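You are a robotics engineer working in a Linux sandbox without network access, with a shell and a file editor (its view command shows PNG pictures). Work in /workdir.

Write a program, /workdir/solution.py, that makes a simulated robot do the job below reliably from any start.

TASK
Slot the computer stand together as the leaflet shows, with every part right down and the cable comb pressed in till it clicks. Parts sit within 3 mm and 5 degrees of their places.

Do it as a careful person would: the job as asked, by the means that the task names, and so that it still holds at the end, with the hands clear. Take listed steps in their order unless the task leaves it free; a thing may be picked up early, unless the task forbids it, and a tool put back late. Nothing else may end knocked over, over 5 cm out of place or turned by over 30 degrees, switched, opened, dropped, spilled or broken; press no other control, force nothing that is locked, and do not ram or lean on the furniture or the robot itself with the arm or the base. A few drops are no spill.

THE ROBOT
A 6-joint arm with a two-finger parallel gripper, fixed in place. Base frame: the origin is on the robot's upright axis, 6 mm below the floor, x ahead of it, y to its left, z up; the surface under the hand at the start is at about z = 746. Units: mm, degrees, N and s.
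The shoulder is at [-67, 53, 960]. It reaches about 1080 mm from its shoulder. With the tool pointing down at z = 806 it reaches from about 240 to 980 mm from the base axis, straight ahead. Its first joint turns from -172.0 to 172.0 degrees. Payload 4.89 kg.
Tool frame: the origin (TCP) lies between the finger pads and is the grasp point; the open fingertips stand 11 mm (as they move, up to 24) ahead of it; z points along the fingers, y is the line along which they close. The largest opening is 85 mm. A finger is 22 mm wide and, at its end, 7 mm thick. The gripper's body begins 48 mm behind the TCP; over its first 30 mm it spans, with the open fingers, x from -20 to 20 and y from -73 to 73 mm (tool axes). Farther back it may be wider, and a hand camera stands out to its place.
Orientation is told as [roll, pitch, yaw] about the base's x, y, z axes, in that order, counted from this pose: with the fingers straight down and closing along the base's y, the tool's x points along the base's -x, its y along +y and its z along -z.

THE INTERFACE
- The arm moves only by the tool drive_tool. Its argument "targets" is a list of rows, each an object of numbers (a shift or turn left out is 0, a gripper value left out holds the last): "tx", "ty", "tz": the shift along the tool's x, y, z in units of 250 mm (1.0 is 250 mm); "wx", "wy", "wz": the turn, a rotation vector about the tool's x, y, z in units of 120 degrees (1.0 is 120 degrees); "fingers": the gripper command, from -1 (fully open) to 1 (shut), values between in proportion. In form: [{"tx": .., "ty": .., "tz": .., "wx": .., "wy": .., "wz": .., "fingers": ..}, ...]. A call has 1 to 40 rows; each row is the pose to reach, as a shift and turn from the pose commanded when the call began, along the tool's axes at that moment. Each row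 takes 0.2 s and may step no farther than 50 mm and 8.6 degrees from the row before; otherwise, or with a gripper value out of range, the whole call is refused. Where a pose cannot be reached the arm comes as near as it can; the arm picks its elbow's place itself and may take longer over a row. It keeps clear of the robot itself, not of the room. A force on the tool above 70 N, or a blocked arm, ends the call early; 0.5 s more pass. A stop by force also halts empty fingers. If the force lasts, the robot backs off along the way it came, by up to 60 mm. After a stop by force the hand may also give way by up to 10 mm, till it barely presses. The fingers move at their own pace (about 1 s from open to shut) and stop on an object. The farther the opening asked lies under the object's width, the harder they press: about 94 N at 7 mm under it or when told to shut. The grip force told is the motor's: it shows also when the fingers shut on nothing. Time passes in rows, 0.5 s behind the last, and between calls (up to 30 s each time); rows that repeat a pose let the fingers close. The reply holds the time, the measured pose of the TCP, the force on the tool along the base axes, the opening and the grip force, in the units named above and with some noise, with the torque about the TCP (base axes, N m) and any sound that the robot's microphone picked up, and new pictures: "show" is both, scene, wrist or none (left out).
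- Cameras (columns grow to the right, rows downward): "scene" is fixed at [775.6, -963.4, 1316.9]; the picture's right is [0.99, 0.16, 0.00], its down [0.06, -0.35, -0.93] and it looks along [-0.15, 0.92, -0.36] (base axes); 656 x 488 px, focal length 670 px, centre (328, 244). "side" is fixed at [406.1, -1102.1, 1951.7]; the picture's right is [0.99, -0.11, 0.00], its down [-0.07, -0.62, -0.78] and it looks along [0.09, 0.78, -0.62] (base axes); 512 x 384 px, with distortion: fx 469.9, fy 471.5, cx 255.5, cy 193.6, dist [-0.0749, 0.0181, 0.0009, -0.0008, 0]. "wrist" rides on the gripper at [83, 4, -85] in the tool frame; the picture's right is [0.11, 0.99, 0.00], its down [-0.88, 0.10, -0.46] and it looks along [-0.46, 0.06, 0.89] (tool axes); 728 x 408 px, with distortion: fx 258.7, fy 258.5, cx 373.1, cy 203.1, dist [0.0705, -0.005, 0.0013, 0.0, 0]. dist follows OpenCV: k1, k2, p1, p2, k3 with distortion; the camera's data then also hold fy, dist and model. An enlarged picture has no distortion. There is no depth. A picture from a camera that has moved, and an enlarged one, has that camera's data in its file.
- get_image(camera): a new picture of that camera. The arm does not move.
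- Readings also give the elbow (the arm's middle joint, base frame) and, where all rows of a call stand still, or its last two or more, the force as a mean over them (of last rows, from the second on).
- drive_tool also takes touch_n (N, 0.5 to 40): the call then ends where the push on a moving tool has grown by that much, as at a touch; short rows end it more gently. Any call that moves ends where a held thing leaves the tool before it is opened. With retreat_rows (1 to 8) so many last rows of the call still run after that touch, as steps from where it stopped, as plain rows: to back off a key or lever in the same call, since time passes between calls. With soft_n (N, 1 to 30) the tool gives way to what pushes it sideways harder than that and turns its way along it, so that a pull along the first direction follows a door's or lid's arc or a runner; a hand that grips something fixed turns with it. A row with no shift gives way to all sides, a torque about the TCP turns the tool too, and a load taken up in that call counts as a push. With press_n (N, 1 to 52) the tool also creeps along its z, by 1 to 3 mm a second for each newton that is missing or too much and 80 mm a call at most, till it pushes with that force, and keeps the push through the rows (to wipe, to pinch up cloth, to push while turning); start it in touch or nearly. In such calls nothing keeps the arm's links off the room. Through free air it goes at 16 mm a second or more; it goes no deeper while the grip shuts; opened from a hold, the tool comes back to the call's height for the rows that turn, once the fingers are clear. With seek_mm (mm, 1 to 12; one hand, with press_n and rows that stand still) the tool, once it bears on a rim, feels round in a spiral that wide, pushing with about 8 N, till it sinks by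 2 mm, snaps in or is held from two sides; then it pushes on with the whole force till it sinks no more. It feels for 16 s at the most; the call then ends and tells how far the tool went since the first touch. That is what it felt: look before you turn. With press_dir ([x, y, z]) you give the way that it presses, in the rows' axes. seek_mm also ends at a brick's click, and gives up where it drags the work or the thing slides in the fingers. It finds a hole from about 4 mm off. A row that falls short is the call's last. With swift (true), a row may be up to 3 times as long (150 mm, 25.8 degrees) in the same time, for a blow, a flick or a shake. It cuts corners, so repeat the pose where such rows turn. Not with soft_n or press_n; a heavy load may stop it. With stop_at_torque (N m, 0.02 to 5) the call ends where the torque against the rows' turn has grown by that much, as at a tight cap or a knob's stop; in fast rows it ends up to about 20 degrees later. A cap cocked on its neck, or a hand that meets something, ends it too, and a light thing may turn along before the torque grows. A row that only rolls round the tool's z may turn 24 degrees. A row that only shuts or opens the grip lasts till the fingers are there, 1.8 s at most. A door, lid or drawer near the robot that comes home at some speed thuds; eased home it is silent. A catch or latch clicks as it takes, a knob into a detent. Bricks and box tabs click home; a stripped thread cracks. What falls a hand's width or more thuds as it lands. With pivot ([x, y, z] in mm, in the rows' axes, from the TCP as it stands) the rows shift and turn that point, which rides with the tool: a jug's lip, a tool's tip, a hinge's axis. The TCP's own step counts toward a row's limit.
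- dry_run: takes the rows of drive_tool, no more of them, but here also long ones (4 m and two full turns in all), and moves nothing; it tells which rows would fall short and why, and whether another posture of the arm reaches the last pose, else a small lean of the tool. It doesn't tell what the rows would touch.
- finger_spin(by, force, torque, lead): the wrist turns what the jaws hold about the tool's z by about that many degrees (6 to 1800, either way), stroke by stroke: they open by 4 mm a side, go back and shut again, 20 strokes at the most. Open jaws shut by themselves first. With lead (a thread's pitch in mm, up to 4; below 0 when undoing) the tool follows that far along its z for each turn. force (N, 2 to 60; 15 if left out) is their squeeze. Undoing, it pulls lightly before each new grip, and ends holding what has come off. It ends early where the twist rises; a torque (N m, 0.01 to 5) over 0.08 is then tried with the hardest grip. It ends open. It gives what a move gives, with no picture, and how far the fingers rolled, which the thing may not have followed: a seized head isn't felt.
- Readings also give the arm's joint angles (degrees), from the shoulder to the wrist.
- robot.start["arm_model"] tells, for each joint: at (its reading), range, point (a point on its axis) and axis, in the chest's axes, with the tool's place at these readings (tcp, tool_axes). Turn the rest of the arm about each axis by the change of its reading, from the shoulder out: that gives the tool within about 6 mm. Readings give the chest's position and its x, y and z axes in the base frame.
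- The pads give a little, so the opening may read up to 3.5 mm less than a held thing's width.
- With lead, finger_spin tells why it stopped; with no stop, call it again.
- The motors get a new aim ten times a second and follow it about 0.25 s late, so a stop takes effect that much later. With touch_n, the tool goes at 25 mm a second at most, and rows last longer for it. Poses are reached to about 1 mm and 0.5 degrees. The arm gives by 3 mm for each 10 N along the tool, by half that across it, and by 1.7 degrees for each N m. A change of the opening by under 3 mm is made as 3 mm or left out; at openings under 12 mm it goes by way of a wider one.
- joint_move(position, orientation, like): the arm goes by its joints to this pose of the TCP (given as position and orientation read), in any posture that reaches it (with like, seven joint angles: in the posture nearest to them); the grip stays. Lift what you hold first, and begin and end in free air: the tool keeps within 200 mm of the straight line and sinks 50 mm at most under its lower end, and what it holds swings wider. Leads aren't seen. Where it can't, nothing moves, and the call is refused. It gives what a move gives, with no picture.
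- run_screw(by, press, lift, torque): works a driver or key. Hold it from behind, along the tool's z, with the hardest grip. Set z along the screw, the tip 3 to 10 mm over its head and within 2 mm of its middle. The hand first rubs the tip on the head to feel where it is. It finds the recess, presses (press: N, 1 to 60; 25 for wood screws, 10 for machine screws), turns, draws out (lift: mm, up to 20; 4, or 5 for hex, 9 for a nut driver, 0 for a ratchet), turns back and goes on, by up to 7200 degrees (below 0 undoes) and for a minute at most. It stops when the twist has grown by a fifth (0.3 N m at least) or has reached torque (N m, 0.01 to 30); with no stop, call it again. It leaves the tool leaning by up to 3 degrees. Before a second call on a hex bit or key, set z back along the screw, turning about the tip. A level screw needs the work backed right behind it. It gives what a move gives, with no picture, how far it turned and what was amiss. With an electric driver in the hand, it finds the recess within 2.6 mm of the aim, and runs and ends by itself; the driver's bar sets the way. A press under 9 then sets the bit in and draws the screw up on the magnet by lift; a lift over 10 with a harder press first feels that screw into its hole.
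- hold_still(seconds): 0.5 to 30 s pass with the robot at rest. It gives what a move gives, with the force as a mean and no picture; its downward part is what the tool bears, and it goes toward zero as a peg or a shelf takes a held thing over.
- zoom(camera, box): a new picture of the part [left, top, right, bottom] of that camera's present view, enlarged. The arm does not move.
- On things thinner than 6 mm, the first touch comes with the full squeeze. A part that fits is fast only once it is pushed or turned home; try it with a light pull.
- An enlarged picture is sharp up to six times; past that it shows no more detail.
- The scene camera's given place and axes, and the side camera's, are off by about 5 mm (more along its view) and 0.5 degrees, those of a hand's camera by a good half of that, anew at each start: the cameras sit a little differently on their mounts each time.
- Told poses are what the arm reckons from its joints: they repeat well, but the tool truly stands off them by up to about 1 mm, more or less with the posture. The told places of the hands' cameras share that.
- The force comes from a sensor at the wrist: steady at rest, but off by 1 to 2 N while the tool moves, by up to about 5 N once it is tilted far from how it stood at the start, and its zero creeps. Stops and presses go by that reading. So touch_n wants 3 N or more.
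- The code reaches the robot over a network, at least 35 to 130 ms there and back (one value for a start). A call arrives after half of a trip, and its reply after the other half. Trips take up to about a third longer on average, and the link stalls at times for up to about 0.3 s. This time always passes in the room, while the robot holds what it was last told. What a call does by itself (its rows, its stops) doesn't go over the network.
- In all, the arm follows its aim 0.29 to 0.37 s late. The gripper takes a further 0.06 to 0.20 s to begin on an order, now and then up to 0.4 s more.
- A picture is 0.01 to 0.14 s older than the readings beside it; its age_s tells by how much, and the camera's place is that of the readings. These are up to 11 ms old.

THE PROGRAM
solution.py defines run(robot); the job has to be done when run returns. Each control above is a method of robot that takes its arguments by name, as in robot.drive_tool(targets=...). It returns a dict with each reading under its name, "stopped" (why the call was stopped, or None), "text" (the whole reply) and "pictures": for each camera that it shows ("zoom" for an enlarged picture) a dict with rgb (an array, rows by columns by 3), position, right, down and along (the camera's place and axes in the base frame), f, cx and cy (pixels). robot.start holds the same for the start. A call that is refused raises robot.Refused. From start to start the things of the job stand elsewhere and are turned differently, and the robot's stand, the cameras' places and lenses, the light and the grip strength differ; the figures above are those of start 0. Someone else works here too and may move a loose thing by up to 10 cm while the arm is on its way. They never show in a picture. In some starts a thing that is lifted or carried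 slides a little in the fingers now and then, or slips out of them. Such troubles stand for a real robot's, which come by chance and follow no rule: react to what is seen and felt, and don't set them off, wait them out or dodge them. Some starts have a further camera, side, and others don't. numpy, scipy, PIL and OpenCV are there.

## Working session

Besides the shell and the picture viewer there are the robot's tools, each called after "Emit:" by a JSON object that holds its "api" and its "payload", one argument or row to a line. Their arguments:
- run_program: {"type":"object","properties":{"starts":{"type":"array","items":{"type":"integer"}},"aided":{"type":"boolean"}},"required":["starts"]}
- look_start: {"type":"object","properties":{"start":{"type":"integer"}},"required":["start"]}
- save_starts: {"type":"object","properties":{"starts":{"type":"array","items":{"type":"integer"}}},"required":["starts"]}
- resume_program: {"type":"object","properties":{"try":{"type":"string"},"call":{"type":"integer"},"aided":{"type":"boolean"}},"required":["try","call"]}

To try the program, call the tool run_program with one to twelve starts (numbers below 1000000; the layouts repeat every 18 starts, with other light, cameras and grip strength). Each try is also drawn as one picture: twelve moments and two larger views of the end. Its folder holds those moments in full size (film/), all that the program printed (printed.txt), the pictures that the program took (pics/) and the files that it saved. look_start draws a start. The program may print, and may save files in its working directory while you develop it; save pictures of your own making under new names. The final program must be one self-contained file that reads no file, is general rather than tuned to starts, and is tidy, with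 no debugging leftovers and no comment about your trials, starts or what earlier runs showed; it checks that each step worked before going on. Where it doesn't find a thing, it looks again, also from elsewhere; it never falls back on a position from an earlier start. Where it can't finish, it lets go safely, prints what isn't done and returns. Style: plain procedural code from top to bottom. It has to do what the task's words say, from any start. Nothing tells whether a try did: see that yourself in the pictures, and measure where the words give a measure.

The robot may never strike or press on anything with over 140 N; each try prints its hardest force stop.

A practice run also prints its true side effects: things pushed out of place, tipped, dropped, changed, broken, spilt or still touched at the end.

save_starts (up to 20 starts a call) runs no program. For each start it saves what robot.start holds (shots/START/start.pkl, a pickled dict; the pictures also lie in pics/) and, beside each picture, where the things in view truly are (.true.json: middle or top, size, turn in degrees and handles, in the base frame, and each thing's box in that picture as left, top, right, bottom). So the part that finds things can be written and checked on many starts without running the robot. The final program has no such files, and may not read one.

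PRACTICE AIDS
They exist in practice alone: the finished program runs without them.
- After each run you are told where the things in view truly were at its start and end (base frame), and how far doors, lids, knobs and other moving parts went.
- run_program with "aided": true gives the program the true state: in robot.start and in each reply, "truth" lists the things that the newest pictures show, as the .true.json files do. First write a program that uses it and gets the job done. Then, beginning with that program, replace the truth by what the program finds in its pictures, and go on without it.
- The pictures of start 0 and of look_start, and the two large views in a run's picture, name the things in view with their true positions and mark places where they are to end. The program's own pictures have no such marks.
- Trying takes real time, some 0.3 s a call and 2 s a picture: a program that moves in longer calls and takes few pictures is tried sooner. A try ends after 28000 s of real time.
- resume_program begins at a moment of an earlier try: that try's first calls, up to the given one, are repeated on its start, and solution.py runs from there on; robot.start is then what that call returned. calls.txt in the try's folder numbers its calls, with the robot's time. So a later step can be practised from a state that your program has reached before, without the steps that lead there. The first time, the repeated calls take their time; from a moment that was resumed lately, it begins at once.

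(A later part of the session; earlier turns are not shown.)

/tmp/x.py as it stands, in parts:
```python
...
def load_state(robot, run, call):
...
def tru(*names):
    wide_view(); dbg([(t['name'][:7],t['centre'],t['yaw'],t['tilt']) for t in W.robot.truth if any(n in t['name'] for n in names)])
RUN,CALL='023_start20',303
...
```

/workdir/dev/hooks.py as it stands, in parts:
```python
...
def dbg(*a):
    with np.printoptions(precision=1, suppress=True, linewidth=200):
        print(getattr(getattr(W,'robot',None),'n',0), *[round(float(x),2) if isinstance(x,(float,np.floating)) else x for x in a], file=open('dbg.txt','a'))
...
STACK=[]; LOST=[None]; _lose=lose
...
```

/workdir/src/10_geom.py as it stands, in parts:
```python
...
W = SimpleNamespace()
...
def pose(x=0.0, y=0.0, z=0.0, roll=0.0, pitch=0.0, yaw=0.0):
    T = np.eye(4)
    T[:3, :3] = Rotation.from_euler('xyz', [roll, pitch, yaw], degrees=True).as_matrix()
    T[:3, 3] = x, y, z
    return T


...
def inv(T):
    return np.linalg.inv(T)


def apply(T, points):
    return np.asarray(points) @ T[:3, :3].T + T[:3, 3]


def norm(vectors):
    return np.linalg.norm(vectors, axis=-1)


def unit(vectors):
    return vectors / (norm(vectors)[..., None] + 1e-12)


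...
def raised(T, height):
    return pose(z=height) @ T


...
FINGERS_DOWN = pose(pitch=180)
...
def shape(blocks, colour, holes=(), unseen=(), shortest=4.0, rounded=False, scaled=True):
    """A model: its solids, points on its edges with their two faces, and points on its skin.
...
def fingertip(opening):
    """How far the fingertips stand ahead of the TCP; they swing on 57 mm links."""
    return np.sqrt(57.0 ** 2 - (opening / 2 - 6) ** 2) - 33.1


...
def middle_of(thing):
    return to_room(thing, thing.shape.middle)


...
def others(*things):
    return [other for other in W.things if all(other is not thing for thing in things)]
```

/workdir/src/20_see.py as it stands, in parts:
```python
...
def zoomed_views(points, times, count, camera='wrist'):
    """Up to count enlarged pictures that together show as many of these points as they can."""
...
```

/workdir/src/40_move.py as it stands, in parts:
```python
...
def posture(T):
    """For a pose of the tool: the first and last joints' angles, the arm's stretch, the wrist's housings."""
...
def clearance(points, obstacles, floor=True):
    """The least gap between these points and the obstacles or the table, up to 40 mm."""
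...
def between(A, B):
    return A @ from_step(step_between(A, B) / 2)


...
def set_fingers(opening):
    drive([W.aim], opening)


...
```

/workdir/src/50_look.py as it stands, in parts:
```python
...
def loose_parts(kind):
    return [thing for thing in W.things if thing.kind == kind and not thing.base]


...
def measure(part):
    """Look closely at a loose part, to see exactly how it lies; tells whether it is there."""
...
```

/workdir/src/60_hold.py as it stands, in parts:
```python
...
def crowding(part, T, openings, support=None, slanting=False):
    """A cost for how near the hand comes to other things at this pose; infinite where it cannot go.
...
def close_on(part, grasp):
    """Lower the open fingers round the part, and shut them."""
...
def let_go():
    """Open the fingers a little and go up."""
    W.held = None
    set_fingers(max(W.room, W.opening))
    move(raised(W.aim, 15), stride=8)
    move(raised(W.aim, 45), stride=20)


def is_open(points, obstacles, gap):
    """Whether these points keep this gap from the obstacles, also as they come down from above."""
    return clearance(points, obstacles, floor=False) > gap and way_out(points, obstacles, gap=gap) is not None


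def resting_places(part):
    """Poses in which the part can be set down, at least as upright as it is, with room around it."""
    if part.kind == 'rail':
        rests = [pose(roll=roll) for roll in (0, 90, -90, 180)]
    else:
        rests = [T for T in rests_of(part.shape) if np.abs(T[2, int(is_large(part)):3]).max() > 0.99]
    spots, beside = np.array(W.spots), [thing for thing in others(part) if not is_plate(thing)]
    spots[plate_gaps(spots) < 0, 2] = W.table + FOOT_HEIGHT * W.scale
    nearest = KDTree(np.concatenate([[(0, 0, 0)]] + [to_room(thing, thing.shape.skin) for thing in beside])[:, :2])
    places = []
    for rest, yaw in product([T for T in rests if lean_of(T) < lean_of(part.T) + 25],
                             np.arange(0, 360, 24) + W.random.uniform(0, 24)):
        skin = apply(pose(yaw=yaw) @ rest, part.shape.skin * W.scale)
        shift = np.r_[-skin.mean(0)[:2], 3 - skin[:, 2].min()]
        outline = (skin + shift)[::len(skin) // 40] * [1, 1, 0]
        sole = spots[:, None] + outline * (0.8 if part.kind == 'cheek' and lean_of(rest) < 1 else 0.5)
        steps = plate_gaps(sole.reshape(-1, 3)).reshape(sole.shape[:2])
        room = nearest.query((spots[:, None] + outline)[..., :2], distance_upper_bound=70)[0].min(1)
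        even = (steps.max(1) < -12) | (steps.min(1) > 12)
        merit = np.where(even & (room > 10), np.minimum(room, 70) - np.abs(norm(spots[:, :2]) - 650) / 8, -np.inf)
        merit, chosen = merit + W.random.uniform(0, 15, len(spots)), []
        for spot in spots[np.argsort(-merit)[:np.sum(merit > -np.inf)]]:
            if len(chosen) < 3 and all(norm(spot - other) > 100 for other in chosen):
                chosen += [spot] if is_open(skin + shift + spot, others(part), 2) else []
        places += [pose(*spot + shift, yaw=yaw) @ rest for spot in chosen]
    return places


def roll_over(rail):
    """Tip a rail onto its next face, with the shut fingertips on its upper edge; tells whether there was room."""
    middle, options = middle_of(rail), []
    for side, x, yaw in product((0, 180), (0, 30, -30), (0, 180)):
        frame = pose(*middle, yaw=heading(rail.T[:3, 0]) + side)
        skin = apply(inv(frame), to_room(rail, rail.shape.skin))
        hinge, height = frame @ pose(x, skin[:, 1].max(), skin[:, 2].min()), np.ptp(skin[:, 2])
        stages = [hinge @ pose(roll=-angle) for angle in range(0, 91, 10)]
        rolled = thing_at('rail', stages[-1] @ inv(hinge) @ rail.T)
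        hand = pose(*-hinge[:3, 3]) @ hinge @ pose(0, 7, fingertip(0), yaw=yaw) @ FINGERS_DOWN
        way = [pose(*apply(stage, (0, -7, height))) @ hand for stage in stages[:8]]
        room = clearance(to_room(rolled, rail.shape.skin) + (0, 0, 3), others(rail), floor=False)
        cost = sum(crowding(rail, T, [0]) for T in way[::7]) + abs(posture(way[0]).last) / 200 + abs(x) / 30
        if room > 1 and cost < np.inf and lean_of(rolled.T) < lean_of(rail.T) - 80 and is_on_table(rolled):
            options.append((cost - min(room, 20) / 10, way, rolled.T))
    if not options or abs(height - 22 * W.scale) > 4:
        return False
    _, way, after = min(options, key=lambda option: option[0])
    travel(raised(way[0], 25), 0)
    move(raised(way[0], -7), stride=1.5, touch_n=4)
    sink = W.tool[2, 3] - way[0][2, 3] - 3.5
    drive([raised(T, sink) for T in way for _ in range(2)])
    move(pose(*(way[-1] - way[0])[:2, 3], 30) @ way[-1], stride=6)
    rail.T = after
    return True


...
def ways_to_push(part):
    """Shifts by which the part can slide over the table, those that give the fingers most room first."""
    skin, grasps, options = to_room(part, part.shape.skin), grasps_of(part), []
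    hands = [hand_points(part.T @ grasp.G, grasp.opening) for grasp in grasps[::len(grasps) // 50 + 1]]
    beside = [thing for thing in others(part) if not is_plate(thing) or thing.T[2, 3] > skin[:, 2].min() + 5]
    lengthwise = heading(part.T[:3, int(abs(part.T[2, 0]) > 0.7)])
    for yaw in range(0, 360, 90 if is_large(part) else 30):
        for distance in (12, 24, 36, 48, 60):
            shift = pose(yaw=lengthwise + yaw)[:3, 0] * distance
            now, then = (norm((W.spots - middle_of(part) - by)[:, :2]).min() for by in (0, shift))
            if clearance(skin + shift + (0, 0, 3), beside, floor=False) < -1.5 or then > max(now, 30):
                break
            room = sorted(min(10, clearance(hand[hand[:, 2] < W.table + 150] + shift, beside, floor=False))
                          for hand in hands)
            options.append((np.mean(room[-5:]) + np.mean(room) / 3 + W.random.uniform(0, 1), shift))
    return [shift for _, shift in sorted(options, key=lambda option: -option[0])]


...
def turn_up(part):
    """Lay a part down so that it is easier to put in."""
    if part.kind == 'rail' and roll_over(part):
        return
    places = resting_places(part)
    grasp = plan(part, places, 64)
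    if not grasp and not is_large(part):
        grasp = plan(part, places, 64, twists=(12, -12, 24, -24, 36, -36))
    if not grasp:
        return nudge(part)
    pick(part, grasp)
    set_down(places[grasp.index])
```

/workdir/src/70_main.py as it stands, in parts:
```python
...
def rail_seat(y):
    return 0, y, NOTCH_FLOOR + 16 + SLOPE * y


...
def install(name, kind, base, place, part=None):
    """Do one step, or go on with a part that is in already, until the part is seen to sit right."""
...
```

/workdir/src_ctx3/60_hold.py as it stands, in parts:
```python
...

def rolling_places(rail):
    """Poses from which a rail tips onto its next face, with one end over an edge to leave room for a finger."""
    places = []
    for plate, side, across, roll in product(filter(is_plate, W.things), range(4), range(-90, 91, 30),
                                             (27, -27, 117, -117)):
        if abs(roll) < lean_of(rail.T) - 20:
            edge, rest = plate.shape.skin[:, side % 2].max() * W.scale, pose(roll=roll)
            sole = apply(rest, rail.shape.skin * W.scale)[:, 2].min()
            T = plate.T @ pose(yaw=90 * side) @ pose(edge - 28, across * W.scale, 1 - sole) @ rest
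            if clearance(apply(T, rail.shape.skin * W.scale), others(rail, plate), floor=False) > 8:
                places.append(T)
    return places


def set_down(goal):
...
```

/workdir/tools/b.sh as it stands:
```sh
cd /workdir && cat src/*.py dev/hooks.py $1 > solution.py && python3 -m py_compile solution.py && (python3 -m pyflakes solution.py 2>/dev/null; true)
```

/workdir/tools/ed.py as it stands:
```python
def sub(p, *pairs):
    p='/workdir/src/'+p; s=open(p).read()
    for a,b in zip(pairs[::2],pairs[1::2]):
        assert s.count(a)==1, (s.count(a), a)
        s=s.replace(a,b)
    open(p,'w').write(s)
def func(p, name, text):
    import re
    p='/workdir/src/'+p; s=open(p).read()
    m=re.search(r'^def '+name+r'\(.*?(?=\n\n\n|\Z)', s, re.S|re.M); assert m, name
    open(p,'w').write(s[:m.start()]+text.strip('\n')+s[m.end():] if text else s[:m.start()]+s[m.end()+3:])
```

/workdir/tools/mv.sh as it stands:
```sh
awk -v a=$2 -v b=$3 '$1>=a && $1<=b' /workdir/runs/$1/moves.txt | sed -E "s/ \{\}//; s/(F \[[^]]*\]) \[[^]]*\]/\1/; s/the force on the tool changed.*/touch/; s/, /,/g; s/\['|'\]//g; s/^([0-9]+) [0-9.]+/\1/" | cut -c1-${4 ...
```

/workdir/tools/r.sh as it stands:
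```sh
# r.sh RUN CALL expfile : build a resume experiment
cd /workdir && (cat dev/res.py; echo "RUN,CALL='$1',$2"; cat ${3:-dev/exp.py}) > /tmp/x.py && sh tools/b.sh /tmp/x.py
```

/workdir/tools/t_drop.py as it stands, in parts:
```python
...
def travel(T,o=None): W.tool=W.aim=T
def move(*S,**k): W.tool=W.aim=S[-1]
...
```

Emit:
{"api": "resume_program", "payload": {
  "try": "023_start20",
  "call": 303,
  "aided": true
}}

```text
start 20: the program ran to its end; ended at 536 s after 26 calls; force stops 0; side effects: none; picture: runs/028_start20/film.png
truly, at the start (base frame, mm): stand foot middle [592.0, 427.0, 753.0], turned 138.0 degrees; side cheek middle [277.0, 668.0, 805.0], turned -43.0 degrees; side cheek middle [311.0, 636.0, 805.0], turned -43.0 degrees; slotted rail middle [790.0, 156.0, 764.0], turned -134.0 degrees; plain rail middle [686.0, 247.0, 764.0], turned 46.0 degrees; slotted rail middle [725.0, 206.0, 764.0], turned -143.0 degrees; front stop middle [418.0, 330.0, 764.0], turned 106.0 degrees; front stop middle [387.0, 566.0, 770.0], turned 137.0 degrees; rest pad middle [141.0, 647.0, 756.0], turned -146.0 degrees; rest pad middle [346.0, 604.0, 761.0], turned 137.0 degrees; cable comb middle [403.0, 419.0, 755.0], turned 98.0 degrees; cheek rack middle [335.0, 613.0, 753.0], turned -43.0 degrees
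truly, at the end (base frame, mm): stand foot middle [591.0, 426.0, 753.0], turned 138.0 degrees; side cheek middle [525.0, 486.0, 806.0], turned 138.0 degrees; side cheek middle [658.0, 366.0, 806.0], turned 138.0 degrees; slotted rail middle [790.0, 156.0, 764.0], turned -134.0 degrees; plain rail middle [564.0, 288.0, 760.0], turned -30.0 degrees; slotted rail middle [725.0, 206.0, 764.0], turned -143.0 degrees; front stop middle [418.0, 330.0, 764.0], turned 106.0 degrees; rest pad middle [141.0, 647.0, 756.0], turned -146.0 degrees; rail board middle [732.0, 213.0, 749.0], turned -41.0 degrees; cheek rack middle [335.0, 614.0, 753.0], turned -43.0 degrees; computer stand leaflet middle [735.0, 636.0, 878.0], turned -40.0 degrees
```

```bash
cd /workdir && cat runs/028*/dbg.txt | cut -c1-250; ls runs/028*/pics | grep png | tr '\n' ' '; cat tools/mont.py
```

```text
6 measure rail(561,283,760 l90 s0.00 m0.77 h0.00 e0.78 true-0+0-0) -> True
9 [529.2 285.6 791.6] [-2.3  0.1  7.9]
10 [('plain r', [561.0, 283.0, 759.0], -25.0, 90)]
11 [527.8 282.5 792.1] [-0.8  1.9  8.1]
12 [('plain r', [560.0, 281.0, 761.0], -25.0, 99)]
13 [526.2 278.6 791.9] [-1.3  0.6  8. ]
14 [('plain r', [559.0, 279.0, 763.0], -25.0, 112)]
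15 [524.4 274.9 790.7] [-0.8 -0.7  5.7]
16 [('plain r', [558.0, 276.0, 764.0], -26.0, 126)]
17 [522.3 271.7 787.5] [0.  0.8 0.8]
18 [('plain r', [564.0, 288.0, 760.0], -30.0, 90)]
19 [521.3 268.5 785.8] [0.  0.7 0.3]
20 [('plain r', [564.0, 288.0, 760.0], -30.0, 90)]
21 [520.3 265.5 783.7] [0.2 0.7 0.7]
22 [('plain r', [564.0, 288.0, 760.0], -30.0, 90)]
23 [518.6 263.2 780.3] [0.3 0.4 0.7]
24 [('plain r', [564.0, 288.0, 760.0], -30.0, 90)]
25 roll_over rail(551,263,761 l-1000 s0.00 m0.77 h0.00 e0.78 true+13+25-1) -> True
26 [('plain r', [564.0, 288.0, 760.0], -30.0, 90)]
26 real 25.54 robot 23.83 cpu 2.2 pics 13 clock 536.3
342_zoom.png 344_zoom.png 345_zoom.png 347_zoom.png 348_zoom.png 352_wrist.png 354_wrist.png 356_wrist.png 358_wrist.png 360_wrist.png 362_wrist.png 364_wrist.png 367_wrist.png 369_wrist.png import sys, cv2, numpy as np
def mont(files, out, cols=2, w=None, gamma=1.0):
    ims=[cv2.imread(f) if isinstance(f,str) else f for f in files]
    if w: ims=[cv2.resize(i,(w,int(i.shape[0]*w/i.shape[1])),interpolation=cv2.INTER_AREA if w<i.shape[1] else cv2.INTER_CUBIC) for i in ims]
    H=max(i.shape[0] for i in ims); W=max(i.shape[1] for i in ims)
    rows=(len(ims)+cols-1)//cols
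    o=np.zeros((rows*H,cols*W,3),np.uint8)
    for k,i in enumerate(ims):
        o[k//cols*H:k//cols*H+i.shape[0],k%cols*W:k%cols*W+i.shape[1]]=i
    if gamma!=1: o=(255*(o/255.)**gamma).astype(np.uint8)
    cv2.imwrite(out,o)
if __name__=='__main__':
    out=sys.argv[1]; cols=int(sys.argv[2]); w=int(sys.argv[3]); g=float(sys.argv[4])
    mont(sys.argv[5:],out,cols,w or None,g)
```

```bash
cd /workdir && cat > /tmp/e.py <<'E'
exec(open('tools/ed.py').read())
func('60_hold.py','roll_over','''
def way_to_roll(rail, T):
    """The best way to tip a rail that lies at this pose a quarter turn toward upright; or None.

    The fingers grip it and tip it onto an edge. They loosen, and the one behind carries it over.
    """
    best, least = None, np.inf
    for roll, side, x, flip in product((90, 180, 270), (0, 180), (0, 55, -55), (0, 180)):
        width, height = W.scale * np.array((24, 20) if roll % 180 else (20, 24))
        edge = T @ pose(*rail.shape.middle * W.scale, roll=roll) @ pose(yaw=side) @ pose(x, width / 2, -height / 2)
        after = edge @ pose(roll=-90) @ inv(edge) @ T
        if lean_of(edge) > 9 or lean_of(after) > lean_of(T) - 70 or table_doubt(after[:3, 3]) > 60:
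            continue
        way = [edge @ pose(roll=-angle) @ pose(0, -width, height / 2, roll=angle - lean)
               @ pose(0, width / 2 + 3 * (lean < angle), fingertip(width), yaw=flip) @ FINGERS_DOWN
               for angle, lean in ((0, 0), (12, 12), (24, 24), (36, 36), (38, 26), (48, 16), (60, 8), (75, 0))]
        room = clearance(apply(raised(after, 4), rail.shape.skin * W.scale), others(rail), floor=False)
        cost = sum(crowding(rail, raised(way[k], 1.5), [width + 8]) for k in (0, 3, 7)) if room > 2 else np.inf
        cost += abs(posture(way[0]).last) / 200 + abs(x) / 60
        if cost < least:
            least, best = cost, SimpleNamespace(G=inv(T) @ way[0], width=width, opening=width + 8, twist=0,
                                                way=way, after=after)
    return best


def roll_over(rail, roll):
    travel(raised(roll.way[0], 30), roll.opening)
    close_on(rail, roll)
    move(*roll.way[1:4], stride=4)
    set_fingers(roll.width + 6)
    move(*roll.way[4:], stride=2.5)
    rail.T, W.room = roll.after, roll.opening
    let_go()
''')
func('60_hold.py','is_on_table','''
def table_doubt(place):
    """How far a place is from where there is known to be table."""
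    return norm((W.spots - place)[:, :2]).min()
''')
sub('60_hold.py','''    if part.kind == 'rail' and roll_over(part):
        return
    places = resting_places(part)
''','''    roll = part.kind == 'rail' and way_to_roll(part, part.T)
    if roll:
        return roll_over(part, roll)
    places = resting_places(part)
    if part.kind == 'rail':
        places = [T for T in places if lean_of(T) < 1 or way_to_roll(part, raised(T, -3))] or places
''','''        rests = [pose(roll=roll) for roll in (0, 90, -90, 180)]
''','''        rests = [pose(roll=roll) for roll in (0, 90, -90, 180)]
        rests = [T for T in rests if T[2, 1:3] @ unit(part.T[2, 1:3]) > 0.4]
''','''            now, then = (norm((W.spots - middle_of(part) - by)[:, :2]).min() for by in (0, shift))
''','''            now, then = (table_doubt(middle_of(part) + by) for by in (0, shift))
''')
E
python3 /tmp/e.py; cat > dev/exp.py <<'E'
def _run(robot):
    load_state(robot, RUN, CALL)
    rail=min(loose_parts('rail'),key=lambda t:t.T[2,2]); away=unit(middle_of(rail)-W.foot.T[:3,3])
    global lean_of
    for k in range(6):
        if not measure(rail): break
        d=away*(1 if k in (0,1,2) else -1)
        L0=lean_of; m0=middle_of(rail)
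        def fake(T):
            if STACK[-1:]!=['way_to_roll']: return L0(T)
            import inspect; fr=inspect.currentframe().f_back
            if T is fr.f_locals.get('edge'): return L0(T)
            return -1000*np.sign(np.round((apply(T,rail.shape.middle*W.scale)-m0)@d/8))
        lean_of=fake
        STACK.append('way_to_roll'); r=way_to_roll(rail,rail.T); STACK.pop(); lean_of=L0
        if not r: dbg('no way'); break
        roll_over(rail,r); tru('plain')
E
sh tools/r.sh 023_start20 303
```

```text
(no output)
```

Emit:
{"api": "resume_program", "payload": {
  "try": "023_start20",
  "call": 303,
  "aided": true
}}

```text
start 20: the program ran to its end; ended at 543 s after 24 calls; force stops 0; side effects: none; picture: runs/029_start20/film.png
truly, at the start (base frame, mm): stand foot middle [592.0, 427.0, 753.0], turned 138.0 degrees; side cheek middle [277.0, 668.0, 805.0], turned -43.0 degrees; side cheek middle [311.0, 636.0, 805.0], turned -43.0 degrees; slotted rail middle [790.0, 156.0, 764.0], turned -134.0 degrees; plain rail middle [686.0, 247.0, 764.0], turned 46.0 degrees; slotted rail middle [725.0, 206.0, 764.0], turned -143.0 degrees; front stop middle [418.0, 330.0, 764.0], turned 106.0 degrees; front stop middle [387.0, 566.0, 770.0], turned 137.0 degrees; rest pad middle [141.0, 647.0, 756.0], turned -146.0 degrees; rest pad middle [346.0, 604.0, 761.0], turned 137.0 degrees; cable comb middle [403.0, 419.0, 755.0], turned 98.0 degrees; cheek rack middle [335.0, 613.0, 753.0], turned -43.0 degrees
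truly, at the end (base frame, mm): stand foot middle [591.0, 426.0, 753.0], turned 138.0 degrees; side cheek middle [525.0, 486.0, 806.0], turned 138.0 degrees; side cheek middle [658.0, 366.0, 806.0], turned 138.0 degrees; slotted rail middle [790.0, 156.0, 764.0], turned -133.0 degrees; plain rail middle [562.0, 284.0, 760.0], turned -27.0 degrees; slotted rail middle [725.0, 206.0, 764.0], turned -143.0 degrees; front stop middle [418.0, 330.0, 764.0], turned 106.0 degrees; front stop middle [387.0, 566.0, 770.0], turned 137.0 degrees; rest pad middle [141.0, 647.0, 756.0], turned -146.0 degrees; rest pad middle [346.0, 604.0, 761.0], turned 137.0 degrees; cable comb middle [613.0, 450.0, 764.0], turned -42.0 degrees; rail board middle [732.0, 213.0, 749.0], turned -41.0 degrees; computer stand leaflet middle [735.0, 636.0, 878.0], turned -40.0 degrees
```

```bash
cd /workdir && cat runs/029*/dbg.txt | cut -c1-250; sh tools/mv.sh 029_start20 7 18 150
```

```text
6 measure rail(561,283,760 l90 s0.00 m0.78 h0.00 e0.78 true-0+0-0) -> True
17 roll_over rail(552,264,762 l179 s0.00 m0.78 h0.00 e0.78 true+10+20-2)
18 [('plain r', [562.0, 284.0, 760.0], -27.0, 89)]
24 measure rail(552,264,762 l179 s0.00 m0.78 h0.00 e0.78 true+10+20-2) -> False
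24 real 18.99 robot 16.27 cpu 3.14 pics 9 clock 542.3
7 roll_over 14 [511.2,306.4,813.4] [-0.1,-0.5,-25.7] F [-0.1,0.3,1.0] w 30.4 0.0 j7 45.8 []
8 close_on 3 [511.2,306.4,813.5] [-0.1,-0.5,-25.7] F [-0.2,0.5,0.6] w 30.4 0.1 j7 45.8 []
9 close_on 9 {'touch_n': 5} [511.7,306.4,783.0] [-0.2,-0.5,-25.7] F [0.0,0.4,1.0] w 30.4 0.0 j7 45.8 []
10 close_on 1 [511.7,306.4,783.1] [-0.1,-0.5,-25.7] F [-0.2,0.6,0.9] w 30.4 0.0 j7 45.8 []
11 close_on 1 [511.7,306.4,783.2] [-0.2,-0.5,-25.7] F [-0.5,0.2,2.3] w 22.3 35.9 j7 45.8 []
12 roll_over 9 [502.1,286.5,783.6] [35.6,-0.6,-25.7] F [1.3,-0.4,0.5] w 22.3 36.1 j7 34.9 []
13 roll_over 1 [502.1,286.6,783.7] [35.8,-0.6,-25.7] F [1.3,-0.4,0.8] w 28.4 0.1 j7 34.9 []
14 roll_over 10 [499.1,280.4,797.8] [-0.2,-0.7,-25.7] F [-0.3,1.0,0.5] w 28.4 0.1 j7 43.6 []
15 let_go 1 [499.1,280.3,797.8] [-0.2,-0.7,-25.7] F [-0.2,0.6,0.8] w 31.1 0.1 j7 43.6 []
16 let_go 2 [498.9,280.5,812.6] [-0.2,-0.7,-25.7] F [0.0,0.5,0.4] w 31.1 0.0 j7 43.6 []
17 let_go 3 [499.0,280.4,857.7] [-0.2,-0.7,-25.7] F [-0.1,0.9,0.4] w 31.1 0.0 j7 43.6 []
```

```bash
cd /workdir && cat > dev/exp.py <<'E'
def _run(robot):
    load_state(robot, RUN, CALL)
    rail=min(loose_parts('rail'),key=lambda t:t.T[2,2]); away=unit(middle_of(rail)-W.foot.T[:3,3])
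    global lean_of
    def show():
        dbg(W.tool[:3,3],W.force,W.opening); zoomed_views(np.array([apply(W.tool,(0,0,25))]),3,1)
        dbg([(t['centre'],t['yaw'],t['tilt']) for t in W.robot.truth if 'plain' in t['name']])
    measure(rail)
    d=away; L0=lean_of; m0=middle_of(rail)
    def fake(T):
        import inspect; fr=inspect.currentframe().f_back
        if T is fr.f_locals.get('edge'): return L0(T)
        return -1000*np.sign(np.round((apply(T,rail.shape.middle*W.scale)-m0)@d/8))
    lean_of=fake; roll=way_to_roll(rail,rail.T); lean_of=L0
    dbg(W.table,W.scale,rail.T)
    travel(raised(roll.way[0], 30), roll.opening)
    close_on(rail, roll); show()
    move(*roll.way[1:4], stride=4); show()
    set_fingers(roll.width + 6); show()
    for T in roll.way[4:]:
        move(T, stride=2.5); show()
E
sh tools/r.sh 023_start20 303
```

```text
(no output)
```

Emit:
{"api": "resume_program", "payload": {
  "try": "023_start20",
  "call": 303,
  "aided": true
}}

```text
start 20: the program ran to its end; ended at 535 s after 24 calls; force stops 0; side effects: the hand isn't clear of rs rail1; picture: runs/030_start20/film.png
truly, at the start (base frame, mm): stand foot middle [592.0, 427.0, 753.0], turned 138.0 degrees; side cheek middle [277.0, 668.0, 805.0], turned -43.0 degrees; side cheek middle [311.0, 636.0, 805.0], turned -43.0 degrees; slotted rail middle [790.0, 156.0, 764.0], turned -134.0 degrees; plain rail middle [686.0, 247.0, 764.0], turned 46.0 degrees; slotted rail middle [725.0, 206.0, 764.0], turned -143.0 degrees; front stop middle [418.0, 330.0, 764.0], turned 106.0 degrees; front stop middle [387.0, 566.0, 770.0], turned 137.0 degrees; rest pad middle [141.0, 647.0, 756.0], turned -146.0 degrees; rest pad middle [346.0, 604.0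, 761.0], turned 137.0 degrees; cable comb middle [403.0, 419.0, 755.0], turned 98.0 degrees; cheek rack middle [335.0, 613.0, 753.0], turned -43.0 degrees
truly, at the end (base frame, mm): stand foot middle [591.0, 426.0, 753.0], turned 138.0 degrees; side cheek middle [525.0, 486.0, 806.0], turned 138.0 degrees; side cheek middle [658.0, 366.0, 806.0], turned 138.0 degrees; slotted rail middle [790.0, 156.0, 764.0], turned -133.0 degrees; plain rail middle [562.0, 285.0, 760.0], turned -28.0 degrees; slotted rail middle [725.0, 206.0, 764.0], turned -143.0 degrees; front stop middle [418.0, 330.0, 764.0], turned 106.0 degrees; rest pad middle [141.0, 647.0, 756.0], turned -146.0 degrees; cable comb middle [613.0, 450.0, 764.0], turned -42.0 degrees; rail board middle [732.0, 213.0, 749.0], turned -41.0 degrees; cheek rack middle [335.0, 614.0, 753.0], turned -43.0 degrees; computer stand leaflet middle [735.0, 636.0, 878.0], turned -40.0 degrees
```

```bash
cd /workdir && d=$(ls -d runs/*_start20 | tail -1); echo $d; cat $d/dbg.txt | cut -c1-250; python3 tools/mont.py v/a.png 3 420 1 $(ls $d/pics/*.png | tail -7 | head -6)
```

```text
runs/030_start20
6 measure rail(561,283,760 l90 s0.00 m0.76 h0.00 e0.75 true-0+0-0) -> True
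6 744.82 0.94 [[  0.9  -0.   -0.4 556.2]
 [ -0.4   0.   -0.9 272.6]
 [  0.    1.    0.  760.4]
 [  0.    0.    0.    1. ]]
11 [511.7 306.8 783.2] [-0.7  0.7  1. ] 22.3
12 [([561.0, 283.0, 760.0], -26.0, 89)]
13 [501.9 287.5 783.7] [ 1.4 -0.4  0.4] 22.3
14 [([558.0, 276.0, 765.0], -27.0, 125)]
15 [501.9 287.5 783.7] [ 1.5 -0.4  1.2] 28.4
16 [([562.0, 285.0, 760.0], -28.0, 90)]
17 [501.4 286.3 786.2] [ 0.9 -0.3  0.4] 28.4
18 [([562.0, 285.0, 760.0], -28.0, 90)]
19 [501.3 284.8 791.5] [ 0.7 -0.1  0.6] 28.4
20 [([562.0, 285.0, 760.0], -28.0, 90)]
21 [500.4 283.3 796.1] [0.4 0.7 0. ] 28.4
22 [([562.0, 285.0, 760.0], -28.0, 90)]
23 [499.  280.5 797.3] [0.  0.5 0.6] 28.4
24 [([562.0, 285.0, 760.0], -28.0, 90)]
24 real 16.71 robot 14.86 cpu 2.4 pics 11 clock 534.6
```

View /workdir/v/a.png

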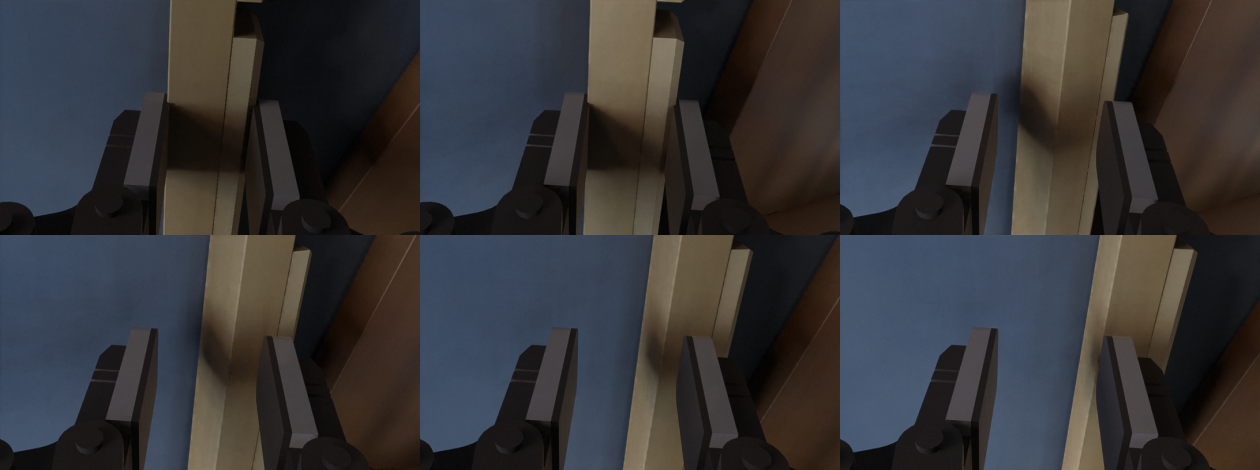

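```bash
cd /workdir && cat > /tmp/e.py <<'E'
exec(open('tools/ed.py').read())
sub('60_hold.py','''        way = [edge @ pose(roll=-angle) @ pose(0, -width, height / 2, roll=angle - lean)
               @ pose(0, width / 2 + 3 * (lean < angle), fingertip(width), yaw=flip) @ FINGERS_DOWN
               for angle, lean in ((0, 0), (12, 12), (24, 24), (36, 36), (38, 26), (48, 16), (60, 8), (75, 0))]
''','''        way = [edge @ pose(roll=-angle) @ pose(0, -width, 5 + (angle - lean) / 20, roll=angle - lean)
               @ pose(0, width / 2 + 2 * (lean < angle), fingertip(width), yaw=flip) @ FINGERS_DOWN
               for angle, lean in ((0, 0), (11, 11), (22, 22), (33, 33), (38, 26), (50, 16), (65, 8), (85, 0))]
''','set_fingers(roll.width + 6)','set_fingers(roll.width + 4)',
'''        cost = sum(crowding(rail, raised(way[k], 1.5), [width + 8]) for k in (0, 3, 7)) if room > 2 else np.inf
''','''        cost = sum(crowding(rail, raised(way[k], k + 1), [width + 8]) for k in (0, 3, 7)) if room > 2 else np.inf
''')
E
python3 /tmp/e.py; cat > dev/exp.py <<'E'
def _run(robot):
    load_state(robot, RUN, CALL)
    rail=min(loose_parts('rail'),key=lambda t:t.T[2,2]); away=unit(middle_of(rail)-W.foot.T[:3,3])
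    global lean_of
    for k in range(8):
        if not measure(rail): break
        d=away*(1 if k in (0,1,2,3) else -1)
        L0=lean_of; m0=middle_of(rail)
        def fake(T):
            import inspect; fr=inspect.currentframe().f_back
            if T is fr.f_locals.get('edge'): return L0(T)
            return -1000*np.sign(np.round((apply(T,rail.shape.middle*W.scale)-m0)@d/8))
        lean_of=fake; sp=W.spots; W.spots=np.array([m0])
        r=way_to_roll(rail,rail.T)
        if not r: dbg('no way'); d=-d; r=way_to_roll(rail,rail.T)
        lean_of=L0
        if not r: break
        roll_over(rail,r); tru('plain')
E
sh tools/r.sh 023_start20 303
```

```text
(no output)
```

Emit:
{"api": "resume_program", "payload": {
  "try": "023_start20",
  "call": 303,
  "aided": true
}}

```text
start 20: the program ran to its end; ended at 543 s after 24 calls; force stops 0; side effects: none; picture: runs/031_start20/film.png
truly, at the start (base frame, mm): stand foot middle [592.0, 427.0, 753.0], turned 138.0 degrees; side cheek middle [277.0, 668.0, 805.0], turned -43.0 degrees; side cheek middle [311.0, 636.0, 805.0], turned -43.0 degrees; slotted rail middle [790.0, 156.0, 764.0], turned -134.0 degrees; plain rail middle [686.0, 247.0, 764.0], turned 46.0 degrees; slotted rail middle [725.0, 206.0, 764.0], turned -143.0 degrees; front stop middle [418.0, 330.0, 764.0], turned 106.0 degrees; front stop middle [387.0, 566.0, 770.0], turned 137.0 degrees; rest pad middle [141.0, 647.0, 756.0], turned -146.0 degrees; rest pad middle [346.0, 604.0, 761.0], turned 137.0 degrees; cable comb middle [403.0, 419.0, 755.0], turned 98.0 degrees; cheek rack middle [335.0, 613.0, 753.0], turned -43.0 degrees
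truly, at the end (base frame, mm): stand foot middle [591.0, 426.0, 753.0], turned 138.0 degrees; side cheek middle [525.0, 486.0, 806.0], turned 138.0 degrees; side cheek middle [658.0, 366.0, 806.0], turned 138.0 degrees; slotted rail middle [790.0, 156.0, 764.0], turned -133.0 degrees; plain rail middle [560.0, 281.0, 760.0], turned -24.0 degrees; slotted rail middle [725.0, 206.0, 764.0], turned -143.0 degrees; front stop middle [418.0, 330.0, 764.0], turned 106.0 degrees; front stop middle [387.0, 566.0, 770.0], turned 137.0 degrees; rest pad middle [141.0, 647.0, 756.0], turned -146.0 degrees; rest pad middle [346.0, 604.0, 761.0], turned 137.0 degrees; cable comb middle [613.0, 450.0, 764.0], turned -42.0 degrees; rail board middle [732.0, 213.0, 749.0], turned -41.0 degrees; computer stand leaflet middle [735.0, 636.0, 878.0], turned -40.0 degrees
```

```bash
cd /workdir && d=$(ls -d runs/*_start20 | tail -1); echo $d; cat $d/dbg.txt | cut -c1-150; grep roll_over $d/moves.txt | sed -E 's/.*(F \[[^]]*\]).*(w [0-9.]+).*/\1 \2/' | tr '\n' ' '
```

```text
runs/031_start20
6 measure rail(561,283,760 l90 s0.00 m0.77 h0.00 e0.77 true-0+0-0) -> True
17 roll_over rail(552,264,762 l179 s0.00 m0.77 h0.00 e0.77 true+8+17-2)
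18 [('plain r', [560.0, 281.0, 760.0], -24.0, 89)]
24 measure rail(552,264,762 l179 s0.00 m0.77 h0.00 e0.77 true+8+17-2) -> False
24 real 21.27 robot 18.34 cpu 3.45 pics 9 clock 542.3
F [-0.3, 0.3, 0.9] w 30.4 F [1.2, -0.3, 0.4] w 22.3 F [1.3, -0.5, 0.7] w 26.5 F [0.0, 0.7, 0.9] w 26.5 
```

```bash
cd /workdir && cat > dev/exp.py <<'E'
def _run(robot):
    load_state(robot, RUN, CALL)
    rail=min(loose_parts('rail'),key=lambda t:t.T[2,2]); away=unit(middle_of(rail)-W.foot.T[:3,3])
    global lean_of
    def show():
        zoomed_views(np.array([apply(W.tool,(0,0,25))]),3,1)
        dbg(W.tool[:3,3],W.force,W.opening,[(t['centre'],t['yaw'],t['tilt']) for t in W.robot.truth if 'plain' in t['name']])
    measure(rail)
    d=away; L0=lean_of; m0=middle_of(rail)
    def fake(T):
        import inspect; fr=inspect.currentframe().f_back
        if T is fr.f_locals.get('edge'): return L0(T)
        return -1000*np.sign(np.round((apply(T,rail.shape.middle*W.scale)-m0)@d/8))
    lean_of=fake; roll=way_to_roll(rail,rail.T); lean_of=L0
    travel(raised(roll.way[0], 30), roll.opening)
    close_on(rail, roll); show()
    move(*roll.way[1:4], stride=4); show()
    set_fingers(roll.width + 4); show()
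    for T in roll.way[4:]:
        move(between(W.aim,T), stride=2.5); show()
        move(T, stride=2.5); show()
E
sh tools/r.sh 023_start20 303
```

```text
(no output)
```

Emit:
{"api": "resume_program", "payload": {
  "try": "023_start20",
  "call": 303,
  "aided": true
}}

```text
start 20: the program ran to its end; ended at 539 s after 32 calls; force stops 0; side effects: the hand isn't clear of rs rail1; picture: runs/032_start20/film.png
truly, at the start (base frame, mm): stand foot middle [592.0, 427.0, 753.0], turned 138.0 degrees; side cheek middle [277.0, 668.0, 805.0], turned -43.0 degrees; side cheek middle [311.0, 636.0, 805.0], turned -43.0 degrees; slotted rail middle [790.0, 156.0, 764.0], turned -134.0 degrees; plain rail middle [686.0, 247.0, 764.0], turned 46.0 degrees; slotted rail middle [725.0, 206.0, 764.0], turned -143.0 degrees; front stop middle [418.0, 330.0, 764.0], turned 106.0 degrees; front stop middle [387.0, 566.0, 770.0], turned 137.0 degrees; rest pad middle [141.0, 647.0, 756.0], turned -146.0 degrees; rest pad middle [346.0, 604.0, 761.0], turned 137.0 degrees; cable comb middle [403.0, 419.0, 755.0], turned 98.0 degrees; cheek rack middle [335.0, 613.0, 753.0], turned -43.0 degrees
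truly, at the end (base frame, mm): stand foot middle [591.0, 426.0, 753.0], turned 138.0 degrees; side cheek middle [525.0, 486.0, 806.0], turned 138.0 degrees; side cheek middle [658.0, 366.0, 806.0], turned 138.0 degrees; slotted rail middle [790.0, 156.0, 764.0], turned -133.0 degrees; plain rail middle [560.0, 280.0, 760.0], turned -25.0 degrees; slotted rail middle [725.0, 206.0, 764.0], turned -143.0 degrees; front stop middle [418.0, 330.0, 764.0], turned 106.0 degrees; rest pad middle [141.0, 647.0, 756.0], turned -146.0 degrees; cable comb middle [613.0, 450.0, 764.0], turned -42.0 degrees; rail board middle [732.0, 213.0, 749.0], turned -41.0 degrees; cheek rack middle [335.0, 614.0, 753.0], turned -43.0 degrees; computer stand leaflet middle [735.0, 636.0, 878.0], turned -40.0 degrees
```

```bash
cd /workdir && d=$(ls -d runs/*_start20 | tail -1); echo $d; cat $d/dbg.txt | cut -c1-250; python3 tools/mont.py v/a.png 3 420 0.7 $(ls $d/pics/*.png | tail -11 | head -6)
```

```text
runs/032_start20
6 measure rail(561,283,760 l90 s0.00 m0.78 h0.00 e0.76 true-0+0-0) -> True
12 [512.  306.7 778.5] [0.  0.6 0.9] 22.3 [([561.0, 283.0, 760.0], -26.0, 90)]
14 [504.2 291.1 780.1] [ 1.4 -0.3  0.2] 22.3 [([558.0, 277.0, 764.0], -27.0, 123)]
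16 [504.2 291.  780.1] [ 1.5 -0.2  0.6] 26.5 [([560.0, 280.0, 760.0], -25.0, 89)]
18 [503.5 290.5 782.2] [ 1.1 -0.3  0.5] 26.5 [([560.0, 280.0, 760.0], -25.0, 89)]
20 [503.6 288.9 784.2] [ 0.9 -0.5  0.4] 26.5 [([560.0, 280.0, 760.0], -25.0, 89)]
22 [502.6 288.7 787.9] [ 0.8 -0.2  0.4] 26.5 [([560.0, 280.0, 760.0], -25.0, 89)]
24 [502.2 287.3 791.5] [ 0.5 -0.2  0.1] 26.5 [([560.0, 280.0, 760.0], -25.0, 89)]
26 [501.2 285.8 793.2] [0.5 0.3 0.3] 26.5 [([560.0, 280.0, 760.0], -25.0, 89)]
28 [500.7 283.9 795.7] [0.  0.4 0.4] 26.5 [([560.0, 280.0, 760.0], -25.0, 89)]
30 [499.4 281.  796.7] [0.1 0.3 0.6] 26.5 [([560.0, 280.0, 760.0], -25.0, 89)]
32 [497.7 278.  796.9] [-0.4  0.7  0.7] 26.5 [([560.0, 280.0, 760.0], -25.0, 89)]
32 real 22.26 robot 20.64 cpu 2.08 pics 15 clock 539.1
```

View /workdir/v/a.png

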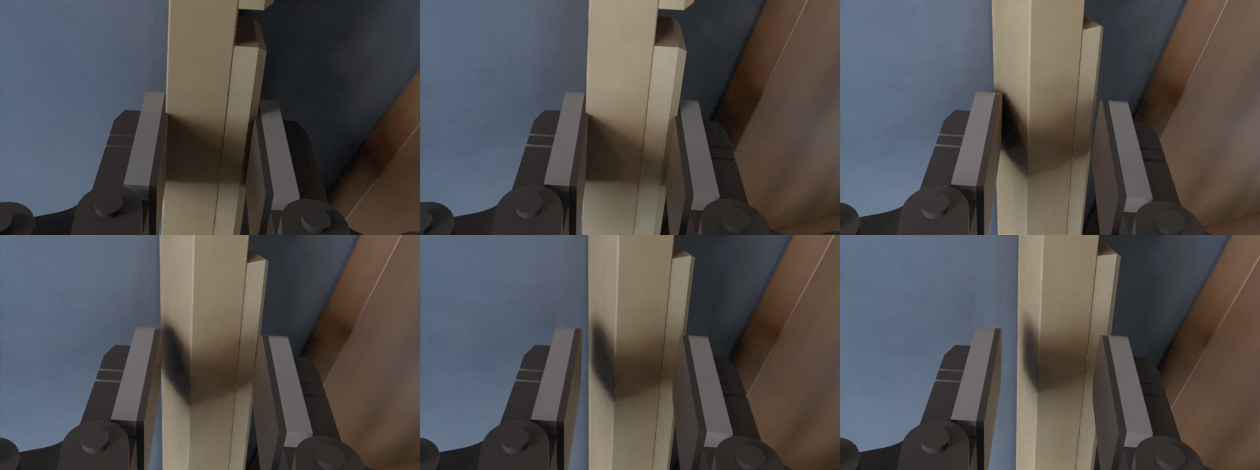

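```bash
cd /workdir && cat > /tmp/e.py <<'E'
exec(open('tools/ed.py').read())
func('60_hold.py','roll_over','')
func('60_hold.py','way_to_roll','''
def rolling_places(rail):
    """Poses in which a rail leans out over an edge of the foot or the rack, and so tips onto its next face."""
    places, skin, middle = [], rail.shape.skin * W.scale, rail.shape.middle * W.scale
    roll, height = (90, 20 * W.scale) if lean_of(rail.T) < 135 else (180, 24 * W.scale)
    for plate, side, along, flip in product(filter(is_plate, W.things), range(4), (0, -70, 70), (0, 180)):
        edge = plate.T @ pose(yaw=90 * side) @ pose(along, plate.shape.skin[:, 1 - side % 2].max() * W.scale)
        T = edge @ pose(roll=-45) @ pose(0, -2, height / 2, roll) @ pose(*-middle, yaw=flip)
        landing = edge @ pose(0, 22, 10)
        if (table_doubt(landing[:3, 3]) < 50 and is_open(apply(T, skin), others(rail, plate), 1)
                and is_open(apply(landing, skin), others(rail, plate), 8)):
            places.append(T)
    return places
''')
sub('60_hold.py','''    roll = part.kind == 'rail' and way_to_roll(part, part.T)
    if roll:
        return roll_over(part, roll)
    places = resting_places(part)
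    if part.kind == 'rail':
        places = [T for T in places if lean_of(T) < 1 or way_to_roll(part, raised(T, -3))] or places
''','''    places = resting_places(part) + (rolling_places(part) if part.kind == 'rail' and lean_of(part.T) > 60 else [])
''')
E
python3 /tmp/e.py; cat > dev/exp.py <<'E'
def _run(robot):
    load_state(robot, RUN, CALL)
    rail=min(loose_parts('rail'),key=lambda t:t.T[2,2])
    measure(rail); dbg(len(rolling_places(rail)))
    turn_up(rail); tru('plain')
    install('middle rail','rail',W.foot,rail_seat(0))
E
sh tools/r.sh 023_start20 303; cat tools/t_drop.py
```

```text
# usage: t_drop.py KINDS N MODE [layouts] ; MODE path|in|next
exec(open('/workdir/tools/off.py').read())
import textwrap
LAY=pickle.load(open('tools/layouts.pkl','rb')); load('runs/020_start14'); N=int(sys.argv[2]); MODE=sys.argv[3]; TT=[]; tot={}
ACT=[]
def travel(T,o=None): W.tool=W.aim=T
def move(*S,**k): W.tool=W.aim=S[-1]
def pick(part,g): W.cur=part; ACT.append('t' if g.twist else 'g')
def set_down(goal):
    part=W.cur; part.T=raised(goal,-3)
    if part.kind=='rail':
        a=np.degrees(np.arctan2(part.T[2,1],part.T[2,2])); z=to_room(part,part.shape.skin)[:,2].min()+2*(abs(a%90-45)<40)
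        part.T=part.T@pose(roll=90*round(a/90)-a); part.T=raised(part.T,z-to_room(part,part.shape.skin)[:,2].min())
for k,(things,W.scale,W.table,_) in sorted(LAY.items()):
    if len(sys.argv)>4 and str(k) not in sys.argv[4].split(','): continue
    rng=np.random.default_rng(k); W.things=[thing_at(a,T) for a,T,n in things]; W.spots=[]
    src=open('/workdir/src/50_look.py').read(); exec(textwrap.dedent(src[src.index('    # Between the large'):src.index('def loose_parts')]))
    W.foot=[t for t in W.things if t.kind=='foot'][0]; placed={'foot':W.foot}; out=f'{k}:'; W.zone=pose(*W.foot.T[:3,3],yaw=heading(W.foot.T[:3,3]))
    for name,kind,base,place in STEPS:
        c=[t for t in W.things if t.kind==kind and t.seat is None]
        if not c: continue
        part=c[0]; base=placed[base]; home=middle_of(part); seats=free_seats(kind,base,place)
        if kind in sys.argv[1]:
            for _ in range(N):
                for _ in range(500):
                    R=[T for T in rests_of(part.shape) if apply(T,part.shape.middle)[2]<25]; r=R[rng.integers(len(R))].copy(); r[:3,3]*=W.scale
                    p=home+rng.uniform()*((base.T@seats[0])[:3,3]-home)+rng.normal(size=3)*40; yaw=rng.uniform(0,360); z=0
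                    if MODE=='in': p=to_room(W.foot,[*rng.uniform(-90,90,2),0])
                    if MODE=='next' and len(c)>1: p=to_room(c[1],[rng.normal()*8,rng.choice([-1,1])*rng.uniform(20,28),0]); yaw=heading(c[1].T[:3,0])+rng.normal(); z=8
                    part.T=pose(*p[:2],W.table+(17*W.scale if plate_gaps([p])[0]<0 else z),yaw=yaw)@r
                    if clearance(to_room(part,part.shape.skin),others(part))>-0.5: break
                res='X'; ACT.clear(); p0=to_model(W.foot,middle_of(part))
                for it in range(7):
                    t0=time.time(); n=len(ACT)
                    if plan(part,[base.T@s for s in seats],56 if kind=='cheek' else 31,base): res='.'; break
                    try: turn_up(part)
                    except Setback: res='N'; break
                    finally: TT.append(time.time()-t0)
                    if len(ACT)==n: ACT.append('p')
                out+=' '+''.join(ACT)+res+(f'({p0[0]:.0f},{p0[1]:.0f})' if res!='.' else ''); tot[res]=tot.get(res,0)+1
        part.seat=seats[0]; part.base=base; part.T=base.T@seats[0]; placed[name]=part
    print(out,end='  ',flush=True)
print(tot,'time',np.mean(TT).round(),np.max(TT).round())
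```

Emit:
{"api": "resume_program", "payload": {
  "try": "023_start20",
  "call": 303,
  "aided": true
}}

```text
start 20: the program crashed; ended at 539 s after 20 calls; force stops 0; side effects: rs rail1 is still touched; picture: runs/033_start20/film.png
truly, at the start (base frame, mm): stand foot middle [592.0, 427.0, 753.0], turned 138.0 degrees; side cheek middle [277.0, 668.0, 805.0], turned -43.0 degrees; side cheek middle [311.0, 636.0, 805.0], turned -43.0 degrees; slotted rail middle [790.0, 156.0, 764.0], turned -134.0 degrees; plain rail middle [686.0, 247.0, 764.0], turned 46.0 degrees; slotted rail middle [725.0, 206.0, 764.0], turned -143.0 degrees; front stop middle [418.0, 330.0, 764.0], turned 106.0 degrees; front stop middle [387.0, 566.0, 770.0], turned 137.0 degrees; rest pad middle [141.0, 647.0, 756.0], turned -146.0 degrees; rest pad middle [346.0, 604.0, 761.0], turned 137.0 degrees; cable comb middle [403.0, 419.0, 755.0], turned 98.0 degrees; cheek rack middle [335.0, 613.0, 753.0], turned -43.0 degrees
truly, at the end (base frame, mm): stand foot middle [591.0, 426.0, 753.0], turned 138.0 degrees; side cheek middle [525.0, 486.0, 806.0], turned 138.0 degrees; side cheek middle [658.0, 366.0, 806.0], turned 138.0 degrees; slotted rail middle [790.0, 156.0, 764.0], turned -134.0 degrees; plain rail middle [634.0, 292.0, 798.0], turned -131.0 degrees; slotted rail middle [725.0, 206.0, 764.0], turned -143.0 degrees; front stop middle [418.0, 330.0, 764.0], turned 106.0 degrees; front stop middle [387.0, 566.0, 770.0], turned 137.0 degrees; rest pad middle [141.0, 647.0, 756.0], turned -146.0 degrees; rest pad middle [346.0, 604.0, 761.0], turned 137.0 degrees; cable comb middle [613.0, 450.0, 764.0], turned -42.0 degrees; rail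 board middle [732.0, 213.0, 749.0], turned -41.0 degrees; computer stand leaflet middle [735.0, 636.0, 878.0], turned -40.0 degrees
Traceback (most recent call last):
  File "solution.py", line 1800, in run
    try: _run(spy)
         ~~~~^^^^^
  File "solution.py", line 1829, in _run
    turn_up(rail); tru('plain')
    ~~~~~~~^^^^^^
  File "solution.py", line 1779, in g
    try: r=f(*a,**k)
           ~^^^^^^^^
  File "solution.py", line 1465, in turn_up
    set_down(places[grasp.index])
    ~~~~~~~~^^^^^^^^^^^^^^^^^^^^^
  File "solution.py", line 1779, in g
    try: r=f(*a,**k)
           ~^^^^^^^^
  File "solution.py", line 1392, in set_down
    measure_grip(W.held, goal)
    ~~~~~~~~~~~~^^^^^^^^^^^^^^
  File "solution.py", line 1785, in g
    if args is not None: dbg('  '*len(STACK)+name, *[say(x) for x in a[:args]], *(['->',say(r)] if r is not None else []), *([after(*a)] if after else []), *([f'{t:.0f}s'] if t>3 else []))
                                                                                                                              ~~~~~^^^^
TypeError: hook_all.<locals>.<lambda>() takes 1 positional argument but 2 were given
```

```bash
cd /workdir && d=$(ls -d runs/*_start20 | tail -1); echo $d; cat $d/dbg.txt | cut -c1-190
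```

```text
runs/033_start20
6 measure rail(561,283,760 l90 s0.00 m0.78 h0.00 e0.78 true-0+0-0) -> True
6 20
6   plan rail(561,283,760 l90 s0.00 m0.78 h0.00 e0.78 true-0+0-0) -> grasp at <-42,18,-11.2> w22 o38 tw0 #43
9     still_there rail(561,282,760 l90 s0.00 m0.83 h0.00 e0.65 true+0+1-0) -> True
15     still_there rail(561,282,759 l90 s0.00 m0.80 h0.00 e0.70 true+0-0+1) -> True
20 Traceback (most recent call last):
  File "solution.py", line 1800, in run
    try: _run(spy)
         ~~~~^^^^^
  File "solution.py", line 1829, in _run
    turn_up(rail); tru('plain')
    ~~~~~~~^^^^^^
  File "solution.py", line 1779, in g
    try: r=f(*a,**k)
           ~^^^^^^^^
  File "solution.py", line 1465, in turn_up
    set_down(places[grasp.index])
    ~~~~~~~~^^^^^^^^^^^^^^^^^^^^^
  File "solution.py", line 1779, in g
    try: r=f(*a,**k)
           ~^^^^^^^^
  File "solution.py", line 1392, in set_down
    measure_grip(W.held, goal)
    ~~~~~~~~~~~~^^^^^^^^^^^^^^
  File "solution.py", line 1785, in g
    if args is not None: dbg('  '*len(STACK)+name, *[say(x) for x in a[:args]], *(['->',say(r)] if r is not None else []), *([after(*a)] if after else []), *([f'{t:.0f}s'] if t>3 else []))
                                                                                                                              ~~~~~^^^^
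TypeError: hook_all.<locals>.<lambda>() takes 1 positional argument but 2 were given

20 real 23.26 robot 18.68 cpu 5.0 pics 10 clock 538.7
```

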